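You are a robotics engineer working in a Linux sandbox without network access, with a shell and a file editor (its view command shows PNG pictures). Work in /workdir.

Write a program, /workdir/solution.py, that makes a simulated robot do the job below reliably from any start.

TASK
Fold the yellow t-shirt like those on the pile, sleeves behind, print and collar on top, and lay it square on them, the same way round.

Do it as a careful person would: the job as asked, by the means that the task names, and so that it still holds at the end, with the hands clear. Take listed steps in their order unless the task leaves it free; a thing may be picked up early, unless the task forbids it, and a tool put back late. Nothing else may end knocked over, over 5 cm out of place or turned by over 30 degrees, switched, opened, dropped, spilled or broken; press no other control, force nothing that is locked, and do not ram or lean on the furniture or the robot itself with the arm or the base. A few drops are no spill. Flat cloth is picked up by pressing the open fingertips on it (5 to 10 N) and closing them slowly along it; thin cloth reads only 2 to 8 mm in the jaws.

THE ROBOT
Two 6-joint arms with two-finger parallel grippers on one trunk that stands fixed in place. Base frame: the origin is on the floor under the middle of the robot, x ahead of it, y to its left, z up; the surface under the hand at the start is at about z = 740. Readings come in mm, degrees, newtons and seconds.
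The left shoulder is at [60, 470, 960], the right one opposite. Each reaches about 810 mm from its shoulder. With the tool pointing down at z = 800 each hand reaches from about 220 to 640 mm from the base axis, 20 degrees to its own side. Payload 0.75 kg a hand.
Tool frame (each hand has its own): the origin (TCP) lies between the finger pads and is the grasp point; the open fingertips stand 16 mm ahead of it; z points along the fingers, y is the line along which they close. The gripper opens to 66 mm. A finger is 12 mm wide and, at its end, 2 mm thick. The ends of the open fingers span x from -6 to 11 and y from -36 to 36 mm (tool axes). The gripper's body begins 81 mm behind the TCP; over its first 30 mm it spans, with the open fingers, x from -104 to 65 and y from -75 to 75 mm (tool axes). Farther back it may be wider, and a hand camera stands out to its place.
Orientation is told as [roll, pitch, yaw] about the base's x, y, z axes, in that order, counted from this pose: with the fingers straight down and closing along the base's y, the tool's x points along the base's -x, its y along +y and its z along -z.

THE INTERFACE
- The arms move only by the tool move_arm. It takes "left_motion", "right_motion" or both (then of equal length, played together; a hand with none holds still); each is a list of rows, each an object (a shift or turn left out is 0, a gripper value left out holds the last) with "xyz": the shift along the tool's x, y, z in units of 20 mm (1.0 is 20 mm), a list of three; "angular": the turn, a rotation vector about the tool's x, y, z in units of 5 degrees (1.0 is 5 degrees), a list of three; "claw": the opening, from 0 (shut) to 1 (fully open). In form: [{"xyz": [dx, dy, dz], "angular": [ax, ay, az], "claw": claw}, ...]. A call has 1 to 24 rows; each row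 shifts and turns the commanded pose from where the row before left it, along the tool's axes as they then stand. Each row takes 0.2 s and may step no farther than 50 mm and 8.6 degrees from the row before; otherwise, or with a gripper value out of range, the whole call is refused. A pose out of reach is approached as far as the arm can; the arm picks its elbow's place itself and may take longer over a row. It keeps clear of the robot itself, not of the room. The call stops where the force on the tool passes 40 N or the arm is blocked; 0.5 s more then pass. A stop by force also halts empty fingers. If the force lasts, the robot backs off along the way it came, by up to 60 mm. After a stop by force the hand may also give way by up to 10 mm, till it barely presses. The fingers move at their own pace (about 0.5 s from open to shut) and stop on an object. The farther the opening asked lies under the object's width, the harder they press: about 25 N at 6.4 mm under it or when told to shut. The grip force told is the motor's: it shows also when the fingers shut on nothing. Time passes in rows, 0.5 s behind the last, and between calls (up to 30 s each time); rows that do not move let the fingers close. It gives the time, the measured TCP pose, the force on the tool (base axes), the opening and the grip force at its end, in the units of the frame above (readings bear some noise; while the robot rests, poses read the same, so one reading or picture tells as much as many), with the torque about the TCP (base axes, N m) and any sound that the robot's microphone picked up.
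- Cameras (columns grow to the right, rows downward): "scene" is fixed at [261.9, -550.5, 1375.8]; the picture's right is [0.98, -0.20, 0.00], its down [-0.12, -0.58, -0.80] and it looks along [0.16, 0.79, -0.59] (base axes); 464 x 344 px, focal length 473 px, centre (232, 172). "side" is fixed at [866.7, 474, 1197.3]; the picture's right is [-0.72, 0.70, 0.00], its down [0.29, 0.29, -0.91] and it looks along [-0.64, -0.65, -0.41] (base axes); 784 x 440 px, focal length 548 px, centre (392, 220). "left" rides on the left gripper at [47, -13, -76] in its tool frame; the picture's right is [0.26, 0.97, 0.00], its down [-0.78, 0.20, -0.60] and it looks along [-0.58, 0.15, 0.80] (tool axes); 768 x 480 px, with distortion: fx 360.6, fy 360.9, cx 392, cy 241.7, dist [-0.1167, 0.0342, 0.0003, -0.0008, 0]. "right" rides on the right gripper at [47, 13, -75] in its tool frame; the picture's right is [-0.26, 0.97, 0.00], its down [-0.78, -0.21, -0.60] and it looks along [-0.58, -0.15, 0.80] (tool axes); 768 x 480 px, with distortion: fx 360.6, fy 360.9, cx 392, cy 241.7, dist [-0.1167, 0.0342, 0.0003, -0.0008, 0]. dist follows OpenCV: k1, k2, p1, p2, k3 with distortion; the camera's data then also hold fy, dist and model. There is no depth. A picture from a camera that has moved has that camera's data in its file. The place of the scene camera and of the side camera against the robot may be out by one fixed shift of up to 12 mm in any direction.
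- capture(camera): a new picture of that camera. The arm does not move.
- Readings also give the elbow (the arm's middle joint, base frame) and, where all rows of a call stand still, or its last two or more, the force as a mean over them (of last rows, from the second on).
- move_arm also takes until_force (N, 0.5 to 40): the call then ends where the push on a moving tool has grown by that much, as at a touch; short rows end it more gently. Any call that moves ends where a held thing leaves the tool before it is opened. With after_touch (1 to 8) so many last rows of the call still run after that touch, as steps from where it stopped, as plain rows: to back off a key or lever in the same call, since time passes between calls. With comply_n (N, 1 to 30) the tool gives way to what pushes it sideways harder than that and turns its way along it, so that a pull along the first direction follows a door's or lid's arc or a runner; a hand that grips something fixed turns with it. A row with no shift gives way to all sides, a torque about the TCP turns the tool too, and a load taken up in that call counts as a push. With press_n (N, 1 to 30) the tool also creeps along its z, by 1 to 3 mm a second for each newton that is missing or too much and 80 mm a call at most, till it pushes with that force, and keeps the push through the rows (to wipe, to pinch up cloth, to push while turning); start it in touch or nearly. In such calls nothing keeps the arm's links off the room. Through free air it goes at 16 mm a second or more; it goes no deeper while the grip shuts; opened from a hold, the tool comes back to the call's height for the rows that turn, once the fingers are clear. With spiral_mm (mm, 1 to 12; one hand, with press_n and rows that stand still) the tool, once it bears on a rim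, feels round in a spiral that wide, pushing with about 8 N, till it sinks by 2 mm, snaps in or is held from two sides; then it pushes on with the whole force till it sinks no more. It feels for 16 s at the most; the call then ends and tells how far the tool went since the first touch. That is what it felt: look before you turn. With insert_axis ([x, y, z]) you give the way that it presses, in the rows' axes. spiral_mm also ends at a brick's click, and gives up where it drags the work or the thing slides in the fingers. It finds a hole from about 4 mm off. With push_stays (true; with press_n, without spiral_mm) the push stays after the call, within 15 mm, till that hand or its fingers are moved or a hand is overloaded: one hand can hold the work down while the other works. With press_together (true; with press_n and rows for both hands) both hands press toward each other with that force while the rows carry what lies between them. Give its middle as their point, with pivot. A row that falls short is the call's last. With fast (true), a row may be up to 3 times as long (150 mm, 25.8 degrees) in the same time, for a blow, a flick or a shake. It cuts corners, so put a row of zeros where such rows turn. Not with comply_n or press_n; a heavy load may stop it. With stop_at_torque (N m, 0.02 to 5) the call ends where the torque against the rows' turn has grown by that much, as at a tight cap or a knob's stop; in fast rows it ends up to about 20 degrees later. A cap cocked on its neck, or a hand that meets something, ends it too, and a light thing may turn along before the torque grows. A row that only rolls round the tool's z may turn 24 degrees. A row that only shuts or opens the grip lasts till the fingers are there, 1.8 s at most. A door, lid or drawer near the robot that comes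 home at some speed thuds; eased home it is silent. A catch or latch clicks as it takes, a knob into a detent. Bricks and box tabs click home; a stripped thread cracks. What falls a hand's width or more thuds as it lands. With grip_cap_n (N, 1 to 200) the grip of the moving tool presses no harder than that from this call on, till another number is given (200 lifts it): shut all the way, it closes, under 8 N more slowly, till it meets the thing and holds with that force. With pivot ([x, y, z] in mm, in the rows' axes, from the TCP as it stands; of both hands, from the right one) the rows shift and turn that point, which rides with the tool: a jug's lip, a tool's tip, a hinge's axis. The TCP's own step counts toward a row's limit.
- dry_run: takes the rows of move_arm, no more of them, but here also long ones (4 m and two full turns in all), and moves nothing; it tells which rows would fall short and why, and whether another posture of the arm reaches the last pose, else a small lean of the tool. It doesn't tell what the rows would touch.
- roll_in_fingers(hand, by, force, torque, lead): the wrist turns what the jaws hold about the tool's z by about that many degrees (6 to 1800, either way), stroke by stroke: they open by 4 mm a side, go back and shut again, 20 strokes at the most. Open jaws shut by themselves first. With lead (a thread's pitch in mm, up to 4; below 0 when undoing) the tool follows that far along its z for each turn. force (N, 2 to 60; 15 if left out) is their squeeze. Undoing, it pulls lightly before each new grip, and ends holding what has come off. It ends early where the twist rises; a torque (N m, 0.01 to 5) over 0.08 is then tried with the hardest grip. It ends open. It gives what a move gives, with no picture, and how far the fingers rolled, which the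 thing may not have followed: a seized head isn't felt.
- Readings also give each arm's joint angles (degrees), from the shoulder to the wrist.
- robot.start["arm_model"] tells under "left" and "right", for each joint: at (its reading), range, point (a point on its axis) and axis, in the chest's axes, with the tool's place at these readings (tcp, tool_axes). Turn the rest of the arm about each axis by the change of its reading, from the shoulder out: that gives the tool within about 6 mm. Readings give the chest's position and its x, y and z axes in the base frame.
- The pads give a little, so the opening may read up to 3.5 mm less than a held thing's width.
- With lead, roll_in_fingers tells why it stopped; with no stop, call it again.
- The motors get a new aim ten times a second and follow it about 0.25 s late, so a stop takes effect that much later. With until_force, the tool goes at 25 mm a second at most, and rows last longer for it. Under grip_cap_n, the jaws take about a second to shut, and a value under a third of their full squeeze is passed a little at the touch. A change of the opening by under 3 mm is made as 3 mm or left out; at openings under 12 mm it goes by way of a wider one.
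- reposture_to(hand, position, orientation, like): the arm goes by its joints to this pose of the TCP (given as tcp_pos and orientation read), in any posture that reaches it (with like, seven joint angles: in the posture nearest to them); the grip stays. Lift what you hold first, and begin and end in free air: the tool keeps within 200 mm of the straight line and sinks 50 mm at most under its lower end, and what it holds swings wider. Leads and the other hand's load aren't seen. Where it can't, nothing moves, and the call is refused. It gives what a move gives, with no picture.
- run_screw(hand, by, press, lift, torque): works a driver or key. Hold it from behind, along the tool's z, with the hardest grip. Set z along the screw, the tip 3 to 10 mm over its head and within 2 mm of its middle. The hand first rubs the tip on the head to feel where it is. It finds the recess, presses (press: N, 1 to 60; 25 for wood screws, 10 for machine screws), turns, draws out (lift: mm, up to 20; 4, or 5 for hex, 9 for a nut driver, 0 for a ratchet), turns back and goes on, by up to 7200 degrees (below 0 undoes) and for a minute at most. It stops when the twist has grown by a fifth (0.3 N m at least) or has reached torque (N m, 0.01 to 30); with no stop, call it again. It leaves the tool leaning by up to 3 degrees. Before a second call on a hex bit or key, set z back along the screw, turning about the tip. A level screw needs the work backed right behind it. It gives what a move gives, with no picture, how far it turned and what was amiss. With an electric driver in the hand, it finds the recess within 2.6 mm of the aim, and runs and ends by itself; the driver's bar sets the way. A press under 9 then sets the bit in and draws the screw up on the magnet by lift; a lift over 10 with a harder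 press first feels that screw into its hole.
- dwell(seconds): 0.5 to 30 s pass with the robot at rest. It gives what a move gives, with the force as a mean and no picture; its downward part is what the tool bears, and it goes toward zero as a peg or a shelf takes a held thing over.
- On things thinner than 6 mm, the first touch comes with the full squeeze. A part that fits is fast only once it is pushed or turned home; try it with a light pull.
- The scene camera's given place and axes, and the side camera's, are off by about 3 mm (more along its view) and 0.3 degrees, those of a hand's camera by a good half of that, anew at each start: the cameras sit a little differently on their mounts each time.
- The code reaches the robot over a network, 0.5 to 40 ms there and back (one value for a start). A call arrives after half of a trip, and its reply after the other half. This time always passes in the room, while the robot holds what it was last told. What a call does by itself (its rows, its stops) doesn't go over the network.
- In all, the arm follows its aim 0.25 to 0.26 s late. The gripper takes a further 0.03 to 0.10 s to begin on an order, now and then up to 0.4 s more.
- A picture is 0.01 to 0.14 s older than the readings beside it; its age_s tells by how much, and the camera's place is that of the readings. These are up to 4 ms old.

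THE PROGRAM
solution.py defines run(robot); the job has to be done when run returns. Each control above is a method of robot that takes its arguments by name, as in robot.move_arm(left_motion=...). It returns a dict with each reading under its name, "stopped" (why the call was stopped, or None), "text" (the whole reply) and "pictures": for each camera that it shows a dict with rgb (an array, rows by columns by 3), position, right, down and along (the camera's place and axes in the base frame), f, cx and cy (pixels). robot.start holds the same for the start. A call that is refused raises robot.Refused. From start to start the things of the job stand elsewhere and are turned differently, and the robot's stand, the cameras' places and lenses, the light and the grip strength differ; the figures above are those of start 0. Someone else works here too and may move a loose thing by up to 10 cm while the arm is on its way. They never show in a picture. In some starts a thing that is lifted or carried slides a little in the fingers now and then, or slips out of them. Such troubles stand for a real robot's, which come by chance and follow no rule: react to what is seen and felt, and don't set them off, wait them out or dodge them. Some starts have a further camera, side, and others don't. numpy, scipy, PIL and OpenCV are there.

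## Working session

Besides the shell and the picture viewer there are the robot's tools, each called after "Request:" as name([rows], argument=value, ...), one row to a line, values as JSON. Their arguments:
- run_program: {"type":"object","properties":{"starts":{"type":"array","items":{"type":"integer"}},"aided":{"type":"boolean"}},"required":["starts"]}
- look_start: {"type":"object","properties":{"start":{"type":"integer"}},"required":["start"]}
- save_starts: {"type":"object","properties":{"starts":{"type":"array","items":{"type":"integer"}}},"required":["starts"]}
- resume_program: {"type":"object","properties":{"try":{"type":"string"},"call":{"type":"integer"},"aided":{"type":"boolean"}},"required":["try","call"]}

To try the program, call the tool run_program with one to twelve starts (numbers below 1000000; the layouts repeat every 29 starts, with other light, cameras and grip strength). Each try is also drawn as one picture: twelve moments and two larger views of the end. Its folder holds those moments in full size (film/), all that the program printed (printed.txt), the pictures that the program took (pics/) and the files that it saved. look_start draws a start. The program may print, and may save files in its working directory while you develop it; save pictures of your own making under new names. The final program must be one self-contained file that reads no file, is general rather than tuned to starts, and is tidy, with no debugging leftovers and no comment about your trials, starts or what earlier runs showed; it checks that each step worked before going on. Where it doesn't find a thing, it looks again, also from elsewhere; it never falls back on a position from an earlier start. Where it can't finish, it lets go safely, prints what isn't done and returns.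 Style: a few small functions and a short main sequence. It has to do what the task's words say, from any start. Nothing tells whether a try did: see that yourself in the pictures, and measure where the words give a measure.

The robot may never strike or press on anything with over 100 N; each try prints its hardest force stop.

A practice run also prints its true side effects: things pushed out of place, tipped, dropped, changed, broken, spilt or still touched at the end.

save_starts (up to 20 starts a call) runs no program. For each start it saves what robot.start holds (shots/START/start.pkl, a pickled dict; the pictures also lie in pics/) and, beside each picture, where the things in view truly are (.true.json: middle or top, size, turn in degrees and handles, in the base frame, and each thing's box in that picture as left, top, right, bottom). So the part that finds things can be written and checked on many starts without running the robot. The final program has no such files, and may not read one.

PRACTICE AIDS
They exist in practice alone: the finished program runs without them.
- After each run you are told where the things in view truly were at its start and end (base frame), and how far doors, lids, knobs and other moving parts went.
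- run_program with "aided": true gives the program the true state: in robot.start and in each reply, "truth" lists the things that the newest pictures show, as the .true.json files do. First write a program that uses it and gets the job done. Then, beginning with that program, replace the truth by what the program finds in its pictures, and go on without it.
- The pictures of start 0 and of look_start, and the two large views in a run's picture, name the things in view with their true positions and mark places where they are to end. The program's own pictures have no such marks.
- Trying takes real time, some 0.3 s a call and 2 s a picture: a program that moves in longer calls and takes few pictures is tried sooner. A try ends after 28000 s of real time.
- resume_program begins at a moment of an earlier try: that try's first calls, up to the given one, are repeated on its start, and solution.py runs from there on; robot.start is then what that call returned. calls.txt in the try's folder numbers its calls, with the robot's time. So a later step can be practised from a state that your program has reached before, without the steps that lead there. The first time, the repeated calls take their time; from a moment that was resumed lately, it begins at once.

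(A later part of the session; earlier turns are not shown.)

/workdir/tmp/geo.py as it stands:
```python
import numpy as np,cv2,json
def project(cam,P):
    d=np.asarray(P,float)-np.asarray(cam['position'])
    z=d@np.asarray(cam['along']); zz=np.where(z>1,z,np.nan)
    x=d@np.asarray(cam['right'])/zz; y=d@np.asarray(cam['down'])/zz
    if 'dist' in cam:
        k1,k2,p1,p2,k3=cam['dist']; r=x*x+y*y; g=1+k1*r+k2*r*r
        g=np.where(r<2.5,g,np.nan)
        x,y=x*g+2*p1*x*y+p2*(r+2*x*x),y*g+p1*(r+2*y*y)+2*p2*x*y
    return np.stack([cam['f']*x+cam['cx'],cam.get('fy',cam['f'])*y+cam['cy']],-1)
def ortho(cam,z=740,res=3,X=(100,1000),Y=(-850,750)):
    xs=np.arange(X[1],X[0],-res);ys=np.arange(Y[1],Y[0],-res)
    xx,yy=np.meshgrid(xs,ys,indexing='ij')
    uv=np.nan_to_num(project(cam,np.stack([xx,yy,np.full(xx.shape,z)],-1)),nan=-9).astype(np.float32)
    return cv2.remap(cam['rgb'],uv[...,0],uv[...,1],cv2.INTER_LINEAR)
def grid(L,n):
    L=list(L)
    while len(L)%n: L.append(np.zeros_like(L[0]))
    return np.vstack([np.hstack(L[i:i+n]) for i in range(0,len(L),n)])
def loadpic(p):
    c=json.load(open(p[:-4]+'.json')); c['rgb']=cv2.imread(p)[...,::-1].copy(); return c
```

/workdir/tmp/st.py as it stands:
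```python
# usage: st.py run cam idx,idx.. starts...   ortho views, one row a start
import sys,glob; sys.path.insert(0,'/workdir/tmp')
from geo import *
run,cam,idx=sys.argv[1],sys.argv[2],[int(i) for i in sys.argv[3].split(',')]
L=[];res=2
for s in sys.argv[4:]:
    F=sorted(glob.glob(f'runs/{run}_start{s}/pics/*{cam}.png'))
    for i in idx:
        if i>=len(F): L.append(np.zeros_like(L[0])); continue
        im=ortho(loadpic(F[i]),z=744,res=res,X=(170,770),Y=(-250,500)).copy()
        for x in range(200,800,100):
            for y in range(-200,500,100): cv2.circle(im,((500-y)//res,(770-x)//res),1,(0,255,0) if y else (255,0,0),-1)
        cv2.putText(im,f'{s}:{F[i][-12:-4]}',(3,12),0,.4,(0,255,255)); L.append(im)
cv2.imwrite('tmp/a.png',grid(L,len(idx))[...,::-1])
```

View /workdir/tmp/a.png

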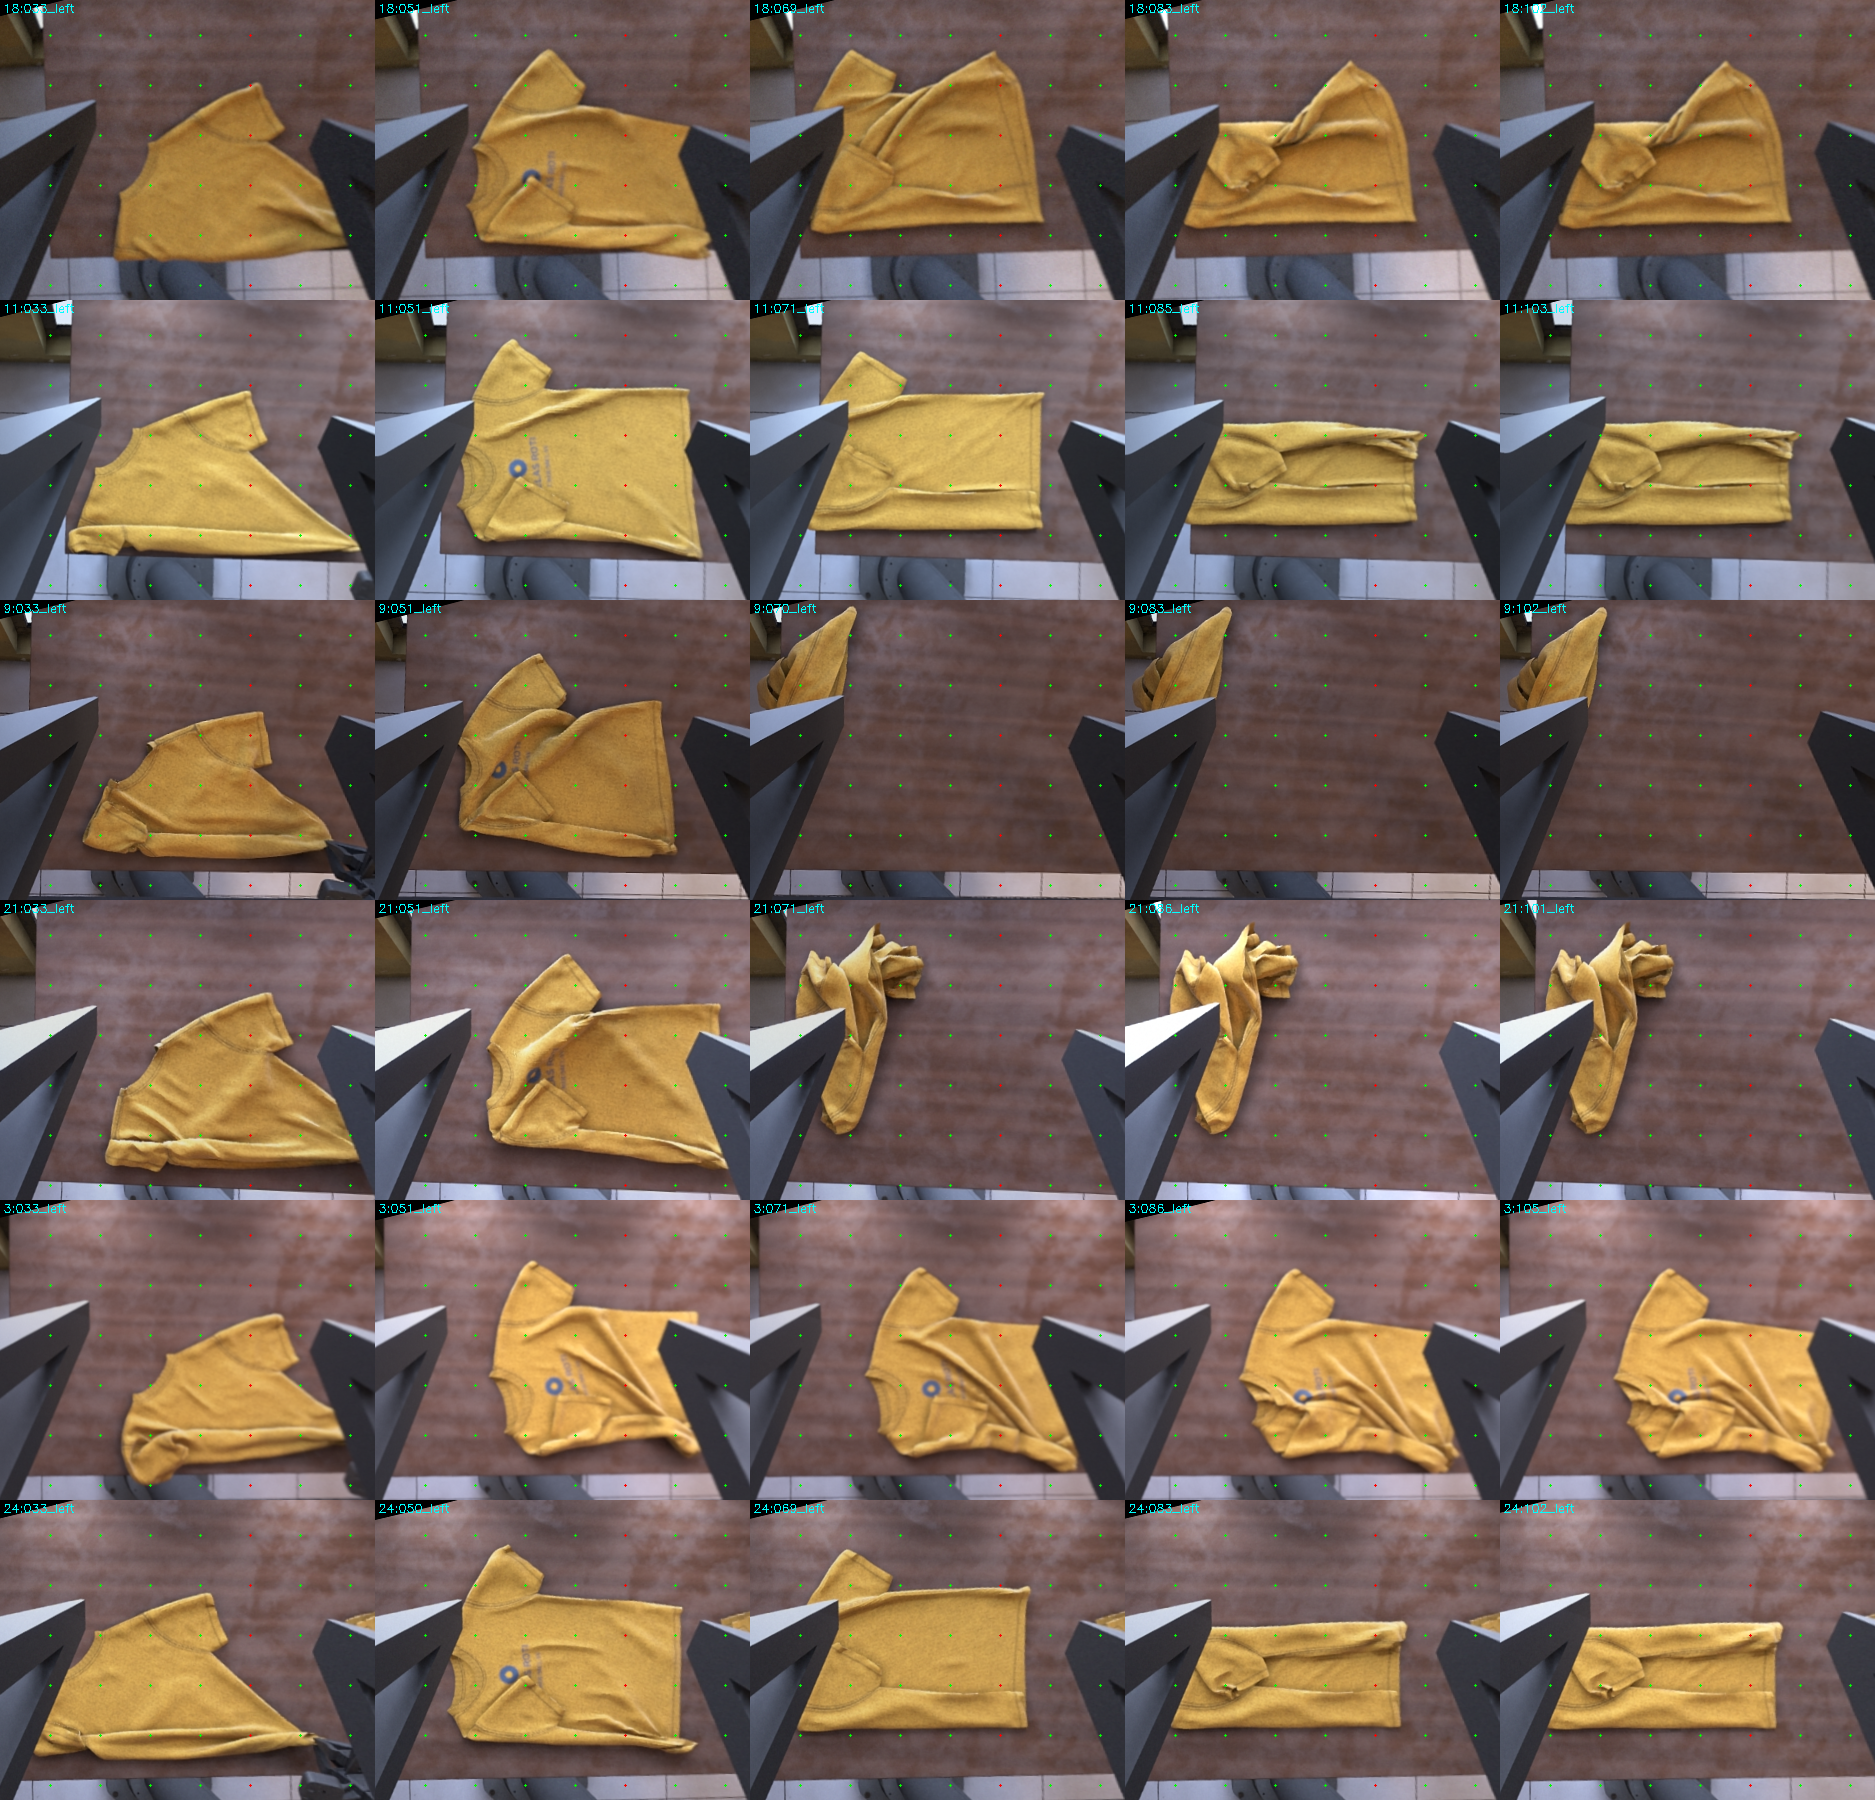

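```bash
cd /workdir; for s in 11 24 9 21 3 7 10 6 5 28 14 18; do echo "== $s"; grep -E '^frame|stop=[^N]|UNRE' runs/009_start$s/log.txt | cut -c1-220; done; grep -E "capture.*'left'" runs/009_start24/log.txt | sed 's/.*top_z//' | cut -c1-230;  python tmp/st.py 009 left 2,3,4,5,6 7 14 10 6 5 28
```

```text
== 11
frame (482+279j) -133 [ 1.+2.j -1.-2.j]
frame (423+349j) -89 [ 4.+0.j  0.+2.j -5.-2.j]
frame (410+400j) -89 [-5.+5.j -1.-8.j  6.+3.j]
UNREACHABLE right [329.5 270.3 883.3   0.    0.    1. ] -5.424181469720793
UNREACHABLE right [329.5 276.9 876.7   0.    0.    1. ] -14.115217878576544
UNREACHABLE right [329.5 283.6 870.    0.    0.    1. ] -23.69011474292256
UNREACHABLE right [329.5 290.3 863.3   0.    0.    1. ] -26.597767765814723
UNREACHABLE right [329.5 296.9 856.7   0.    0.    1. ] -29.688471855954504
UNREACHABLE right [329.5 303.6 850.    0.    0.    1. ] -33.534514434651896
UNREACHABLE right [329.5 310.3 843.3   0.    0.    1. ] -38.715285940678314
UNREACHABLE right [329.5 316.9 836.7   0.    0.    1. ] -45.9110331703007
UNREACHABLE right [329.5 323.6 830.    0.    0.    1. ] -53.14914525709321
UNREACHABLE right [329.5 323.6 830.    0.    0.    1. ] -53.14914525709321
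UNREACHABLE right [329.5 327.8 825.4   0.    0.    1. ] -57.7591742059069
UNREACHABLE right [329.5 331.9 820.8   0.    0.    1. ] -62.39205824586463
UNREACHABLE right [329.5 336.1 816.2   0.    0.    1. ] -67.0412620528241
UNREACHABLE right [329.5 340.3 811.7   0.    0.    1. ] -71.7133213871441
UNREACHABLE right [329.5 344.4 807.1   0.    0.    1. ] -76.40064501096117
UNREACHABLE right [329.5 348.6 802.5   0.    0.    1. ] -81.11040580932445
UNREACHABLE right [329.5 352.8 797.9   0.    0.    1. ] -85.83484533644435
UNREACHABLE right [329.5 356.9 793.3   0.    0.    1. ] -90.58089849451324
UNREACHABLE right [329.5 361.1 788.8   0.    0.    1. ] -95.34149871703107
UNREACHABLE right [329.5 365.3 784.2   0.    0.    1. ] -100.12249702436566
UNREACHABLE right [329.5 369.4 779.6   0.    0.    1. ] -104.91834909956265
UNREACHABLE right [329.5 373.6 775.    0.    0.    1. ] -109.733004492237
== 24
frame (471+342j) -135 [ 1.+4.j -1.-4.j]
frame (412+359j) -94 [ 9.+1.j -3.+4.j -6.-5.j]
frame (411+416j) -90 [-7.+4.j  3.-9.j  4.+5.j]
[move_arm real 1.2 t=91.5] stop=stopped in row 1 (left hand): the arm was blocked (hand on the other arm); the commanded pose is now the measured one ['left hand out of reach, approached as far as the arm can: row 1 (row
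[move_arm real 2.4 t=92.3] stop=stopped in row 2 (left hand): the arm was blocked (arm near the other arm); the commanded pose is now the measured one []
UNREACHABLE right [331.5 278.6 910.    0.    0.   -0.4] -8.539515471783488
UNREACHABLE right [331.5 278.6 910.    0.    0.   -0.4] -8.539515471783488
UNREACHABLE right [331.5 285.2 903.3   0.    0.   -0.4] -20.101112575086603
UNREACHABLE right [331.5 291.9 896.7   0.    0.   -0.4] -23.196766258592135
UNREACHABLE right [331.5 298.6 890.    0.    0.   -0.4] -26.540611284764623
UNREACHABLE right [331.5 305.2 883.3   0.    0.   -0.4] -30.636387842009384
UNREACHABLE right [331.5 311.9 876.7   0.    0.   -0.4] -36.87931398342198
UNREACHABLE right [331.5 318.6 870.    0.    0.   -0.4] -43.83706585691937
UNREACHABLE right [331.5 325.2 863.3   0.    0.   -0.4] -50.84337786256117
UNREACHABLE right [331.5 331.9 856.7   0.    0.   -0.4] -57.89722493470708
UNREACHABLE right [331.5 338.6 850.    0.    0.   -0.4] -64.99659262634998
UNREACHABLE right [331.5 345.2 843.3   0.    0.   -0.4] -72.13785419601766
UNREACHABLE right [331.5 351.9 836.7   0.    0.   -0.4] -79.32356005577321
UNREACHABLE right [331.5 358.6 830.    0.    0.   -0.4] -86.55282854006305
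UNREACHABLE right [331.5 358.6 830.    0.    0.   -0.4] -86.55282854006305
UNREACHABLE right [331.5 362.7 825.4   0.    0.   -0.4] -91.15430975372442
UNREACHABLE right [331.5 366.9 820.8   0.    0.   -0.4] -95.7759186806428
UNREACHABLE right [331.5 371.1 816.2   0.    0.   -0.4] -100.41576910807498
UNREACHABLE right [331.5 375.2 811.7   0.    0.   -0.4] -105.0751335162679
UNREACHABLE right [331.5 379.4 807.1   0.    0.   -0.4] -109.75197385058391
UNREACHABLE right [331.5 383.6 802.5   0.    0.   -0.4] -114.44814931509211
UNREACHABLE right [331.5 387.7 797.9   0.    0.   -0.4] -119.16065774221806
UNREACHABLE right [331.5 391.9 793.3   0.    0.   -0.4] -123.89274335223774
UNREACHABLE right [331.5 396.1 788.8   0.    0.   -0.4] -128.6396532024678
UNREACHABLE right [331.5 400.2 784.2   0.    0.   -0.4] -133.40678960239052
UNREACHABLE right [331.5 404.4 779.6   0.    0.   -0.4] -138.18688706164244
UNREACHABLE right [331.5 408.6 775.    0.    0.   -0.4] -142.9875700156955
== 9
frame (433+219j) -134 [ 1.+3.j -1.-3.j]
frame (411+335j) -97 [ 20.+5.j  31.-5.j -52.+0.j]
frame (278+559j) -74 [ 142.+68.j   94.-43.j -236.-25.j]
UNREACHABLE level right [478.9 384.1 756. ]
UNREACHABLE right [462.1 239.7 946.8  21.8  37.1  98.6] -21.56425286217555
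UNREACHABLE right [465.7 280.8 914.2  21.3  38.5  87. ] -59.66186638131228
UNREACHABLE right [469.3 321.9 881.6  20.8  39.9  75.4] -99.86480288658004
UNREACHABLE right [472.8 363.  849.   20.3  41.3  63.9] -141.29316843520598
UNREACHABLE right [444.9 228.6 944.2  38.8  69.3 102.5] -3.692380854339376
UNREACHABLE right [447.2 239.8 931.3  37.2  67.   99.3] -19.21895022430735
UNREACHABLE right [449.6 251.  918.3  35.7  64.6  96. ] -26.06221193832164
UNREACHABLE right [451.9 262.2 905.4  34.2  62.3  92.8] -37.27289575682528
UNREACHABLE right [454.2 273.4 892.5  32.6  60.   89.6] -49.16461142547382
UNREACHABLE right [456.5 284.6 879.5  31.1  57.6  86.4] -61.239400838536426
UNREACHABLE right [458.9 295.8 866.6  29.5  55.3  83.2] -73.4893277553333
UNREACHABLE right [461.2 307.  853.7  28.   53.   80. ] -85.90737197942326
UNREACHABLE right [463.5 318.2 840.8  26.4  50.6  76.7] -98.48652121459111
UNREACHABLE right [465.9 329.4 827.8  24.9  48.3  73.5] -111.21967284414063
UNREACHABLE right [468.2 340.6 814.9  23.3  46.   70.3] -124.10076011475542
UNREACHABLE right [470.5 351.8 802.   21.8  43.6  67.1] -137.1247494213785
UNREACHABLE right [472.8 363.  789.   20.3  41.3  63.9] -150.28371991424
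UNREACHABLE right [472.8 363.  789.   20.3  41.3  63.9] -150.28371991424
UNREACHABLE right [472.8 363.  786.   20.3  41.3  63.9] -150.83118985923397
UNREACHABLE right [472.8 363.  783.   20.3  41.3  63.9] -151.38763883880927
UNREACHABLE right [472.8 363.  780.   20.3  41.3  63.9] -151.95291015987982
UNREACHABLE right [472.8 363.  777.   20.3  41.3  63.9] -152.52834699644052
UNREACHABLE right [472.8 363.  774.   20.3  41.3  63.9] -153.11159328211215
UNREACHABLE right [472.8 363.  771.   20.3  41.3  63.9] -153.70474222055452
UNREACHABLE right [472.8 363.  768.   20.3  41.3  63.9] -154.3070918754189
UNREACHABLE right [472.8 363.  765.   20.3  41.3  63.9] -154.91788836624062
UNREACHABLE right [472.8 363.  762.   20.3  41.3  63.9] -155.5387835156082
UNREACHABLE right [472.8 363.  759.   20.3  41.3  63.9] -156.16763265128293
UNREACHABLE right [472.8 363.  756.   20.3  41.3  63.9] -156.80608048179124
UNREACHABLE right [472.8 363.  753.   20.3  41.3  63.9] -157.45381861089754
UNREACHABLE right [445.3 228.7 945.1  39.1  69.5 102.5] -3.9180480064453604
UNREACHABLE right [446.6 241.2 930.8  36.5  63.9  99.8] -19.65293748516217
UNREACHABLE right [447.9 253.7 916.5  34.   58.3  97. ] -27.445534337840854
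UNREACHABLE right [449.2 266.3 902.2  31.5  52.7  94.2] -39.86985376490247
UNREACHABLE right [450.6 278.8 887.9  28.9  47.2  91.4] -52.64665854019029
UNREACHABLE right [451.9 291.3 873.6  26.4  41.6  88.6] -65.6541424420725
UNREACHABLE right [453.2 303.8 859.3  23.9  36.   85.8] -78.8813379175798
UNREACHABLE right [454.5 316.3 845.   21.3  30.4  83. ] -92.31824593237366
UNREACHABLE right [455.8 328.9 830.7  18.8  24.8  80.2] -105.95654566024939
UNREACHABLE right [457.1 341.4 816.4  16.2  19.3  77.5] -119.78611683337863
UNREACHABLE right [458.5 353.9 802.1  13.7  13.7  74.7] -133.79929776361917
UNREACHABLE right [459.8 366.4 787.9  11.2   8.1  71.9] -147.98803176860417
UNREACHABLE right [461.1 379.  773.6   8.6   2.5  69.1] -162.34544875459028
UNREACHABLE right [461.1 379.  773.6   8.6   2.5  69.1] -162.34544875459028
UNREACHABLE right [460.3 378.7 773.9   9.4   2.7  69.5] -161.78612201410886
UNREACHABLE right [459.6 378.5 774.3  10.1   2.9  70. ] -161.22971350612875
UNREACHABLE right [458.9 378.3 774.7  10.8   3.1  70.4] -160.67622164379134
UNREACHABLE right [458.1 378.1 775.1  11.5   3.4  70.8] -160.1237702358552
UNREACHABLE right [457.4 377.9 775.5  12.2   3.6  71.3] -159.57197927395703
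UNREACHABLE right [456.7 377.7 775.9  13.    3.8  71.7] -159.02318724197687
UNREACHABLE right [455.9 377.5 776.3  13.7   4.   72.1] -158.47739234819358
UNREACHABLE right [455.2 377.2 776.7  14.4   4.2  72.6] -157.93292040823246
UNREACHABLE right [454.5 377.  777.1  15.1   4.4  73. ] -157.38919019993568
UNREACHABLE right [453.7 376.8 777.4  15.8   4.6  73.5] -156.84854017782425
UNREACHABLE right [453.  376.6 777.8  16.6   4.8  73.9] -156.31096832169442
UNREACHABLE right [452.3 376.4 778.2  17.3   5.   74.3] -155.77524726474223
UNREACHABLE right [452.3 376.4 778.2  17.3   5.   74.3] -155.77524726474223
UNREACHABLE right [451.4 376.1 778.2  18.    5.2  74.8] -155.19884851406027
UNREACHABLE right [450.4 375.9 778.2  18.7   5.4  75.2] -154.62631378300375
UNREACHABLE right [449.5 375.6 778.2  19.4   5.7  75.6] -154.0576419334211
UNREACHABLE right [448.6 375.3 778.2  20.2   5.9  76.1] -153.4891940157504
UNREACHABLE right [447.7 375.1 778.2  20.9   6.1  76.5] -152.92399312173404
UNREACHABLE right [446.8 374.8 778.2  21.6   6.3  76.9] -152.36275302730428
UNREACHABLE right [445.9 374.5 778.2  22.3   6.5  77.4] -151.80404563547177
UNREACHABLE right [445.  374.3 778.2  23.    6.7  77.8] -151.24664749534372
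UNREACHABLE right [444.1 374.  778.2  23.8   6.9  78.2] -150.69330896764916
UNREACHABLE right [443.2 373.8 778.2  24.5   7.1  78.7] -150.14402833339727
UNREACHABLE right [442.3 373.5 778.2  25.2   7.3  79.1] -149.5958428596981
UNREACHABLE right [441.4 373.2 778.2  25.9   7.5  79.6] -149.05088725411304
UNREACHABLE right [441.4 373.2 778.2  25.9   7.5  79.6] -149.05088725411304
UNREACHABLE right [440.6 373.  777.8  26.6   7.7  80. ] -148.70206595707714
UNREACHABLE right [439.9 372.8 777.4  27.4   8.   80.4] -148.35638345698123
UNREACHABLE right [439.2 372.6 777.1  28.1   8.2  80.9] -148.0129018566356
UNREACHABLE right [438.4 372.4 776.7  28.8   8.4  81.3] -147.67435706426284
UNREACHABLE right [437.7 372.2 776.3  29.5   8.6  81.7] -147.3398839102241
UNREACHABLE right [437.  371.9 775.9  30.2   8.8  82.2] -147.00712464470746
UNREACHABLE right [436.2 371.7 775.5  31.    9.   82.6] -146.67941439983622
UNREACHABLE right [435.5 371.5 775.1  31.7   9.2  83. ] -146.35675186479273
UNREACHABLE right [434.8 371.3 774.7  32.4   9.4  83.5] -146.03556624589726
UNREACHABLE right [434.  371.1 774.3  33.1   9.6  83.9] -145.71925969411734
UNREACHABLE right [433.3 370.9 773.9  33.8   9.8  84.3] -145.4081131275799
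UNREACHABLE right [432.5 370.7 773.6  34.6  10.1  84.8] -145.10031047127882
UNREACHABLE right [432.5 370.7 773.6  34.6  10.1  84.8] -145.10031047127882
UNREACHABLE right [432.3 370.6 772.9  35.3  10.3  85.2] -145.14308026698325
UNREACHABLE right [432.  370.5 772.3  36.   10.5  85.6] -145.19139193390947
UNREACHABLE right [431.7 370.4 771.7  36.7  10.7  86.1] -145.24423766855148
UNREACHABLE right [431.4 370.3 771.   37.4  10.9  86.5] -145.2999410239213
UNREACHABLE right [431.1 370.3 770.4  38.2  11.1  87. ] -145.36130429991056
UNREACHABLE right [430.9 370.2 769.8  38.9  11.3  87.4] -145.42832577216222
UNREACHABLE right [430.6 370.1 769.1  39.6  11.5  87.8] -145.4978190572674
UNREACHABLE right [430.3 370.  768.5  40.3  11.7  88.3] -145.5728488588211
UNREACHABLE right [430.  369.9 767.9  41.   11.9  88.7] -145.6536542201493
UNREACHABLE right [429.7 369.8 767.3  41.8  12.1  89.1] -145.73904733314873
UNREACHABLE right [429.5 369.8 766.6  42.5  12.4  89.6] -145.82836709080266
UNREACHABLE right [429.2 369.7 766.   43.2  12.6  90. ] -145.9235794368277
UNREACHABLE right [445.1 228.9 943.4  38.9  69.3 102. ] -4.223644921493161
[move_arm real 2.8 t=91.4] stop=stopped in row 1 (left hand): the force on the tool passed its limit at 40 N (the readings are from after the stop); the commanded pose is now the measured one []
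UNREACHABLE right [200.9 300.3 883.3   0.    0.   16.2] -1.2116615725333872
UNREACHABLE right [200.9 307.  876.7   0.    0.   16.2] -8.930829031319831
UNREACHABLE right [200.9 313.7 870.    0.    0.   16.2] -19.321401922095703
UNREACHABLE right [200.9 320.3 863.3   0.    0.   16.2] -25.41022923786835
UNREACHABLE right [200.9 327.  856.7   0.    0.   16.2] -28.414184066555038
UNREACHABLE right [200.9 333.7 850.    0.    0.   16.2] -31.902567969058282
UNREACHABLE right [200.9 340.3 843.3   0.    0.   16.2] -36.285505855175415
UNREACHABLE right [200.9 347.  836.7   0.    0.   16.2] -43.176484685507944
UNREACHABLE right [200.9 353.7 830.    0.    0.   16.2] -50.675814980377254
UNREACHABLE right [200.9 353.7 830.    0.    0.   16.2] -50.675814980377254
UNREACHABLE right [200.9 357.8 825.4   0.    0.   16.2] -55.446046135272695
UNREACHABLE right [200.9 362.  820.8   0.    0.   16.2] -60.238409467997485
UNREACHABLE right [200.9 366.2 816.2   0.    0.   16.2] -65.0444390433081
UNREACHABLE right [200.9 370.3 811.7   0.    0.   16.2] -69.87253732557133
UNREACHABLE right [200.9 374.5 807.1   0.    0.   16.2] -74.7133868834685
UNREACHABLE right [200.9 378.7 802.5   0.    0.   16.2] -79.5758128498154
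UNREACHABLE right [200.9 382.8 797.9   0.    0.   16.2] -84.45055545287585
UNREACHABLE right [200.9 387.  793.3   0.    0.   16.2] -89.34596820816444
UNREACHABLE right [200.9 391.2 788.8   0.    0.   16.2] -94.25372564503994
UNREACHABLE right [200.9 395.3 784.2   0.    0.   16.2] -99.18084736543324
UNREACHABLE right [200.9 399.5 779.6   0.    0.   16.2] -104.12078750686214
UNREACHABLE right [200.9 403.7 775.    0.    0.   16.2] -109.07840028349904
UNREACHABLE right [204.5 305.4 890.8  13.4  74.2  16.9] -4.578075543426252
UNREACHABLE right [204.  302.6 892.   13.4  74.2  16.9] -1.701360268816785
UNREACHABLE right [ 411.   233.1 1110.1    0.     0.   107.7] -5.078103557911049
UNREACHABLE right [ 411.5  234.7 1125.5    0.     0.   107.7] -9.731664612892132
UNREACHABLE right [ 417.2  236.4 1092.1   41.9   84.7  109. ] -7.527150760675568
UNREACHABLE right [ 417.2  236.8 1088.    41.7   84.3  108.4] -7.214294174676752
UNREACHABLE right [ 417.1  236.9 1084.1   41.4   83.9  107.7] -6.645981496191098
UNREACHABLE right [ 415.8  234.3 1084.3   41.4   83.9  107.7] -3.806925794131871
== 21
frame (450+264j) -128 [ 1.+4.j -1.-4.j]
frame (427+331j) -98 [ 14.+3.j  21.-3.j -36.-0.j]
[move_arm real 66.0 t=65.7] stop=stopped in row 8 (right hand): the held thing left the tool; the commanded pose is now the measured one []
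frame (357+464j) -69 [  58.+20.j   64.-14.j -123. -5.j]
UNREACHABLE level right [633.5 210.  756. ]
UNREACHABLE right [590.6 129.1 914.2  29.1  33.4  75.3] -13.615030101323185
UNREACHABLE right [606.7 155.1 881.6  29.4  34.3  62.6] -39.11197578692838
UNREACHABLE right [622.8 181.  849.   29.7  35.2  49.9] -72.64392185976328
UNREACHABLE right [586.5 124.  920.1  49.1  56.9  78. ] -3.4218667717131552
UNREACHABLE right [589.5 128.7 909.2  47.5  55.1  75.6] -13.093828276044889
UNREACHABLE right [592.5 133.5 898.3  45.9  53.3  73.3] -21.45926241269143
< truncated lines 204-487 >
...9  79.8] -104.54975481450765
UNREACHABLE right [575.8 242.4 779.4  31.1  13.2  80.4] -103.74486162041887
UNREACHABLE right [574.7 241.9 778.8  31.8  13.5  81.1] -102.94197824974765
UNREACHABLE right [573.6 241.4 778.2  32.4  13.8  81.7] -102.14451511023287
UNREACHABLE right [572.6 241.  777.6  33.1  14.1  82.4] -101.35227020467335
UNREACHABLE right [572.6 241.  777.6  33.1  14.1  82.4] -101.35227020467335
UNREACHABLE right [572.1 240.8 776.6  33.8  14.4  83. ] -101.24372111379614
UNREACHABLE right [571.7 240.6 775.6  34.5  14.7  83.6] -101.1406622067093
UNREACHABLE right [571.3 240.5 774.7  35.2  15.   84.3] -101.04316501479377
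UNREACHABLE right [570.9 240.3 773.7  35.9  15.2  84.9] -100.9505309787603
UNREACHABLE right [570.5 240.1 772.7  36.6  15.5  85.5] -100.86196797762773
UNREACHABLE right [570.1 239.9 771.8  37.3  15.8  86.2] -100.7793550340358
UNREACHABLE right [569.7 239.8 770.8  38.   16.1  86.8] -100.70279964738495
UNREACHABLE right [569.3 239.6 769.9  38.7  16.4  87.5] -100.63178225524689
UNREACHABLE right [568.8 239.4 768.9  39.3  16.7  88.1] -100.56553568518086
UNREACHABLE right [568.4 239.2 767.9  40.   17.   88.7] -100.50582369919402
UNREACHABLE right [568.  239.1 767.   40.7  17.3  89.4] -100.45278953494062
UNREACHABLE right [567.6 238.9 766.   41.4  17.6  90. ] -100.40652143995317
UNREACHABLE right [581.4 133.2 949.9  50.6  59.6  88.2] -2.815530381803029
UNREACHABLE right [295.7 280.4 883.3   0.    0.   23. ] -4.239411586967066
UNREACHABLE right [295.7 287.1 876.7   0.    0.   23. ] -12.629906772121814
UNREACHABLE right [295.7 293.7 870.    0.    0.   23. ] -23.345569452465156
UNREACHABLE right [295.7 300.4 863.3   0.    0.   23. ] -26.29997003791246
UNREACHABLE right [295.7 307.1 856.7   0.    0.   23. ] -29.312017516142134
UNREACHABLE right [295.7 313.7 850.    0.    0.   23. ] -33.031484460812635
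UNREACHABLE right [295.7 320.4 843.3   0.    0.   23. ] -38.05904109200071
UNREACHABLE right [295.7 327.1 836.7   0.    0.   23. ] -45.29442682405113
UNREACHABLE right [295.7 333.7 830.    0.    0.   23. ] -52.617604895514546
UNREACHABLE right [295.7 333.7 830.    0.    0.   23. ] -52.617604895514546
UNREACHABLE right [295.7 337.9 825.4   0.    0.   23. ] -57.27989524267025
UNREACHABLE right [295.7 342.1 820.8   0.    0.   23. ] -61.964687938510224
UNREACHABLE right [295.7 346.2 816.2   0.    0.   23. ] -66.66505917345046
UNREACHABLE right [295.7 350.4 811.7   0.    0.   23. ] -71.38790720604652
UNREACHABLE right [295.7 354.6 807.1   0.    0.   23. ] -76.12532868066887
UNREACHABLE right [295.7 358.7 802.5   0.    0.   23. ] -80.8847796566995
UNREACHABLE right [295.7 362.9 797.9   0.    0.   23. ] -85.65827200644776
UNREACHABLE right [295.7 367.1 793.3   0.    0.   23. ] -90.45293880850647
UNREACHABLE right [295.7 371.2 788.8   0.    0.   23. ] -95.26157141522845
UNREACHABLE right [295.7 375.4 784.2   0.    0.   23. ] -100.0901292190041
UNREACHABLE right [295.7 379.6 779.6   0.    0.   23. ] -104.93301777089323
UNREACHABLE right [295.7 383.7 775.    0.    0.   23. ] -109.79420116536653
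UNREACHABLE right [299.5 280.6 888.7  22.6  70.5  23. ] -4.229104032183159
UNREACHABLE right [298.6 277.9 889.9  22.6  70.5  23. ] -1.4082904585899882
UNREACHABLE level right [643.9 145.  756. ]
UNREACHABLE right [616.9 112.1 881.6  31.2  32.6  59.5] -23.74664783144715
UNREACHABLE right [633.9 134.2 849.   31.7  33.4  46.5] -45.610722825595985
UNREACHABLE right [608.4 101.7 895.8  42.8  45.6  66.2] -6.953660921439109
UNREACHABLE right [610.9 104.9 885.2  41.7  44.4  64.2] -14.805288114495966
UNREACHABLE right [613.5 108.2 874.5  40.6  43.2  62.2] -23.071868680859666
UNREACHABLE right [616.  111.4 863.8  39.5  41.9  60.3] -25.760415417268632
UNREACHABLE right [618.6 114.7 853.1  38.4  40.7  58.3] -28.595386026712674
UNREACHABLE right [621.1 117.9 842.4  37.2  39.5  56.3] -31.59122647389367
UNREACHABLE right [623.7 121.2 831.8  36.1  38.3  54.4] -34.84056619472639
UNREACHABLE right [626.2 124.4 821.1  35.   37.   52.4] -38.564902399745506
UNREACHABLE right [628.8 127.7 810.4  33.9  35.8  50.4] -43.494606548776915
UNREACHABLE right [631.3 130.9 799.7  32.8  34.6  48.5] -49.498021734729946
UNREACHABLE right [633.9 134.2 789.   31.7  33.4  46.5] -55.612892373356885
UNREACHABLE right [633.9 134.2 789.   31.7  33.4  46.5] -55.612892373356885
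UNREACHABLE right [633.9 134.2 786.   31.7  33.4  46.5] -56.22106485078382
UNREACHABLE right [633.9 134.2 783.   31.7  33.4  46.5] -56.839866742310164
UNREACHABLE right [633.9 134.2 780.   31.7  33.4  46.5] -57.46750289085003
UNREACHABLE right [633.9 134.2 777.   31.7  33.4  46.5] -58.10594581505984
UNREACHABLE right [633.9 134.2 774.   31.7  33.4  46.5] -58.755111564055255
UNREACHABLE right [633.9 134.2 771.   31.7  33.4  46.5] -59.41288960359054
UNREACHABLE right [633.9 134.2 768.   31.7  33.4  46.5] -60.08141866320477
UNREACHABLE right [633.9 134.2 765.   31.7  33.4  46.5] -60.76068177510467
UNREACHABLE right [633.9 134.2 762.   31.7  33.4  46.5] -61.44843005338146
UNREACHABLE right [633.9 134.2 759.   31.7  33.4  46.5] -62.146854588437805
UNREACHABLE right [633.9 134.2 756.   31.7  33.4  46.5] -62.85595506102186
UNREACHABLE right [633.9 134.2 753.   31.7  33.4  46.5] -63.57348079263818
UNREACHABLE right [606.3 100.7 892.7  52.4  55.3  66.6] -5.405494304926208
UNREACHABLE right [608.6 103.5 884.9  50.7  53.5  64.9] -11.308280844367118
UNREACHABLE right [610.9 106.3 877.1  48.9  51.7  63.3] -18.70734939136875
UNREACHABLE right [613.2 109.1 869.3  47.2  49.8  61.6] -25.7352113115557
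UNREACHABLE right [615.5 111.9 861.5  45.5  48.   59.9] -26.010603983306623
UNREACHABLE right [617.8 114.6 853.7  43.8  46.2  58.2] -28.321899873390635
UNREACHABLE right [620.1 117.4 845.9  42.   44.3  56.6] -30.667979937281757
UNREACHABLE right [622.4 120.2 838.1  40.3  42.5  54.9] -33.223672589307824
UNREACHABLE right [624.7 123.  830.3  38.6  40.7  53.2] -36.00982959844191
UNREACHABLE right [627.  125.8 822.4  36.9  38.8  51.5] -39.346382168140394
UNREACHABLE right [629.3 128.6 814.6  35.1  37.   49.8] -43.740266668978734
UNREACHABLE right [631.6 131.4 806.8  33.4  35.2  48.2] -48.67116288299712
UNREACHABLE right [633.9 134.2 799.   31.7  33.4  46.5] -53.659464466933855
UNREACHABLE right [605.1 100.2 887.4  52.1  55.1  66.5] -5.456228493912107
UNREACHABLE right [601.  109.5 891.8  47.8  50.5  64.8] -8.583154658825123
UNREACHABLE right [597.  118.8 896.2  43.4  45.9  63.1] -12.648205871614806
UNREACHABLE right [592.9 128.  900.5  39.1  41.3  61.5] -18.653884965615163
UNREACHABLE right [588.8 137.3 904.9  34.7  36.8  59.8] -20.80704159167456
UNREACHABLE right [584.8 146.6 909.3  30.4  32.2  58.1] -21.940941061332865
UNREACHABLE right [580.7 155.9 913.7  26.1  27.6  56.5] -23.5149472712406
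UNREACHABLE right [576.6 165.1 918.1  21.7  23.   54.8] -25.56629042593272
UNREACHABLE right [572.6 174.4 922.5  17.4  18.4  53.1] -29.279814409226333
UNREACHABLE right [568.5 183.7 926.9  13.   13.8  51.5] -33.8651284824399
UNREACHABLE right [564.4 193.  931.2   8.7   9.2  49.8] -38.571299391401
UNREACHABLE right [560.4 202.3 935.6   4.3   4.6  48.1] -43.39639247283185
UNREACHABLE right [556.3 211.5 940.    0.    0.   46.5] -48.341465602109224
UNREACHABLE right [556.3 211.5 940.    0.    0.   46.5] -48.341465602109224
UNREACHABLE right [555.  212.5 955.5   0.    0.   46.5] -48.15119287092284
UNREACHABLE right [553.7 213.6 970.9   0.    0.   46.5] -48.247441516719164
UNREACHABLE right [552.3 214.6 986.4   0.    0.   46.5] -48.63059783398796
UNREACHABLE right [ 551.   215.6 1001.8    0.     0.    46.5] -49.30026906656997
UNREACHABLE right [ 549.7  216.6 1017.3    0.     0.    46.5] -50.25576250596248
UNREACHABLE right [ 548.3  217.6 1032.8    0.     0.    46.5] -51.496090005392034
UNREACHABLE right [ 547.   218.6 1048.2    0.     0.    46.5] -53.019974361401296
UNREACHABLE right [ 545.7  219.6 1063.7    0.     0.    46.5] -54.825857469523726
UNREACHABLE right [ 544.4  220.6 1079.2    0.     0.    46.5] -56.91191013643686
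UNREACHABLE right [ 543.   221.6 1094.6    0.     0.    46.5] -59.276043409800764
UNREACHABLE right [ 541.7  222.6 1110.1    0.     0.    46.5] -61.91592126920273
UNREACHABLE right [ 540.4  223.6 1125.5    0.     0.    46.5] -64.82897450759765
UNREACHABLE right [598.9 107.  890.   52.9  56.5  65.3] -5.537963105183337
== 28
frame (432+222j) -127 [-0.-1.j  0.+1.j]
frame (436+317j) -102 [ 12.-0.j  13.+2.j -25.-2.j]
frame (408+407j) -91 [  5.+4.j -11.+1.j   5.-5.j]
[move_arm real 14.1 t=99.7] stop=stopped in row 2 (left hand): the held thing left the tool; the commanded pose is now the measured one []
== 14
frame (417+270j) -127 [ 1.+3.j -1.-3.j]
frame (422+312j) -101 [ 11.+1.j   7.+3.j -18.-3.j]
frame (416+418j) -89 [-7.+3.j  4.-9.j  3.+5.j]
UNREACHABLE level right [437.9 149.4 756. ]
UNREACHABLE right [457.1 153.9 774.   24.   39.3  58.6] -1.5407423629116863
UNREACHABLE right [457.1 153.9 771.   24.   39.3  58.6] -2.4079396979568912
UNREACHABLE right [457.1 153.9 768.   24.   39.3  58.6] -3.2837090193159497
UNREACHABLE right [457.1 153.9 765.   24.   39.3  58.6] -4.169332435366925
UNREACHABLE right [457.1 153.9 762.   24.   39.3  58.6] -5.064800578527127
UNREACHABLE right [457.1 153.9 759.   24.   39.3  58.6] -5.969211095282503
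UNREACHABLE right [457.1 153.9 756.   24.   39.3  58.6] -6.884157890467151
UNREACHABLE right [457.1 153.9 753.   24.   39.3  58.6] -7.809890757959693
UNREACHABLE right [461.8 145.6 758.3  33.3  50.9  57.2] -3.8221450980639418
UNREACHABLE right [461.4 146.3 761.7  32.5  49.9  57.3] -2.9912162572974808
UNREACHABLE right [461.  147.  765.1  31.7  48.9  57.4] -2.184586911692463
UNREACHABLE right [460.6 147.7 768.5  31.   48.   57.5] -1.3881687580344817
UNREACHABLE right [448.2 154.1 757.   31.9  51.6  58.8] -4.136566244954821
UNREACHABLE right [447.2 163.9 772.2  29.3  47.3  58.8] -3.7750770934550815
UNREACHABLE right [446.2 173.6 787.5  26.6  43.   58.8] -3.8051750221491147
UNREACHABLE right [445.3 183.4 802.8  24.   38.7  58.8] -4.269611050935964
UNREACHABLE right [444.3 193.2 818.   21.3  34.4  58.7] -5.252320201770317
UNREACHABLE right [443.3 203.  833.2  18.6  30.1  58.7] -6.89253883501047
UNREACHABLE right [442.3 212.7 848.5  16.   25.8  58.7] -9.438873695608521
UNREACHABLE right [441.3 222.5 863.8  13.3  21.5  58.7] -13.433437604726947
UNREACHABLE right [440.4 232.3 879.   10.6  17.2  58.7] -20.744179215555675
UNREACHABLE right [439.4 242.  894.2   8.   12.9  58.7] -22.68834894191457
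UNREACHABLE right [438.4 251.8 909.5   5.3   8.6  58.6] -24.381220302360333
UNREACHABLE right [437.4 261.6 924.8   2.7   4.3  58.6] -28.963774109001406
UNREACHABLE right [436.5 271.4 940.    0.    0.   58.6] -36.70384258529032
UNREACHABLE right [436.5 271.4 940.    0.    0.   58.6] -36.70384258529032
UNREACHABLE right [436.4 273.  949.8   0.    0.   58.6] -38.00255499962748
UNREACHABLE right [436.4 274.7 959.5   0.    0.   58.6] -39.417585424304434
UNREACHABLE right [436.4 276.4 969.2   0.    0.   58.6] -40.94949793697788
UNREACHABLE right [436.4 278.  979.    0.    0.   58.6] -42.592116405230854
UNREACHABLE right [436.4 279.7 988.8   0.    0.   58.6] -44.34909095446653
UNREACHABLE right [436.3 281.4 998.5   0.    0.   58.6] -46.2207303203661
UNREACHABLE right [ 436.3  283.  1008.2    0.     0.    58.6] -48.201880312481194
UNREACHABLE right [ 436.3  284.7 1018.     0.     0.    58.6] -50.294125631385555
UNREACHABLE right [ 436.3  286.4 1027.8    0.     0.    58.6] -52.498451375670925
UNREACHABLE right [ 436.3  288.  1037.5    0.     0.    58.6] -54.811880526172445
UNREACHABLE right [ 436.2  289.7 1047.2    0.     0.    58.6] -57.2317283935929
UNREACHABLE right [ 436.2  291.4 1057.     0.     0.    58.6] -59.760758169469455
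UNREACHABLE right [454.8 185.  813.6  34.8  57.5  58.1] -5.305676685923856
== 18
frame (444+248j) -125 [ 0.+1.j -0.-1.j]
frame (431+334j) -102 [ 7.-1.j  2.+4.j -9.-3.j]
frame (410+421j) -87 [ -2. +5.j  16.-11.j -14. +6.j]
UNREACHABLE right [329.6 272.9 910.    0.    0.    3. ] -1.8773921887842846
UNREACHABLE right [329.6 272.9 910.    0.    0.    3. ] -1.8773921887842846
UNREACHABLE right [329.6 279.5 903.3   0.    0.    3. ] -10.447455650660203
UNREACHABLE right [329.6 286.2 896.7   0.    0.    3. ] -21.039162961985795
UNREACHABLE right [329.6 292.9 890.    0.    0.    3. ] -24.120736280207723
UNREACHABLE right [329.6 299.5 883.3   0.    0.    3. ] -27.4596988795696
UNREACHABLE right [329.6 306.2 876.7   0.    0.    3. ] -31.529333912361892
UNREACHABLE right [329.6 312.9 870.    0.    0.    3. ] -37.87749879343812
UNREACHABLE right [329.6 319.5 863.3   0.    0.    3. ] -44.887912269965796
UNREACHABLE right [329.6 326.2 856.7   0.    0.    3. ] -51.946054370118304
UNREACHABLE right [329.6 332.9 850.    0.    0.    3. ] -59.05092078815346
UNREACHABLE right [329.6 339.5 843.3   0.    0.    3. ] -66.19792043417851
UNREACHABLE right [329.6 346.2 836.7   0.    0.    3. ] -73.38848252024161
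UNREACHABLE right [329.6 352.9 830.    0.    0.    3. ] -80.62274056077024
UNREACHABLE right [329.6 352.9 830.    0.    0.    3. ] -80.62274056077024
UNREACHABLE right [329.6 357.  825.4   0.    0.    3. ] -85.22941347740334
UNREACHABLE right [329.6 361.2 820.8   0.    0.    3. ] -89.85394474937368
UNREACHABLE right [329.6 365.4 816.2   0.    0.    3. ] -94.49918501290745
UNREACHABLE right [329.6 369.5 811.7   0.    0.    3. ] -99.16156077622168
UNREACHABLE right [329.6 373.7 807.1   0.    0.    3. ] -103.84396914861406
UNREACHABLE right [329.6 377.9 802.5   0.    0.    3. ] -108.54323229607098
UNREACHABLE right [329.6 382.  797.9   0.    0.    3. ] -113.26146846363076
UNREACHABLE right [329.6 386.2 793.3   0.    0.    3. ] -117.99670644133948
UNREACHABLE right [329.6 390.4 788.8   0.    0.    3. ] -122.74948657610275
UNREACHABLE right [329.6 394.5 784.2   0.    0.    3. ] -127.51982935280603
UNREACHABLE right [329.6 398.7 779.6   0.    0.    3. ] -132.3059237378203
UNREACHABLE right [329.6 402.9 775.    0.    0.    3. ] -137.11054184010993
': 847.0, 'own_corners': [[439.0, 329.0, 741.0], [477.0, 296.0, 742.0], [448.0, 187.0, 741.0], [444.0, 255.0, 741.0]], 'lies_open': 0.16, 'neck': [460.0, 258.0, 801.0]}
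': 784.0, 'own_corners': [[293.0, -136.0, 775.0], [403.0, 116.0, 741.0], [327.0, 428.0, 765.0], [584.0, 80.0, 749.0]], 'lies_open': 0.61, 'neck': [459.0, 324.0, 742.0]}
': 774.0, 'own_corners': [[284.0, -141.0, 757.0], [542.0, -121.0, 742.0], [675.0, 235.0, 741.0], [418.0, 200.0, 754.0]], 'lies_open': 0.78, 'neck': [411.0, 330.0, 742.0]}
': 764.0, 'own_corners': [[583.0, -65.0, 744.0], [374.0, -48.0, 747.0], [483.0, 326.0, 752.0], [670.0, 303.0, 743.0]], 'lies_open': 0.75, 'neck': [415.0, 403.0, 742.0]}
': 771.0, 'own_corners': [[487.0, -57.0, 754.0], [378.0, -47.0, 747.0], [483.0, 318.0, 755.0], [395.0, 291.0, 760.0]], 'lies_open': 0.53, 'neck': [422.0, 404.0, 742.0]}
': 771.0, 'own_corners': [[487.0, -57.0, 754.0], [378.0, -47.0, 747.0], [483.0, 318.0, 755.0], [395.0, 291.0, 760.0]], 'lies_open': 0.53, 'neck': [422.0, 404.0, 742.0]}
```

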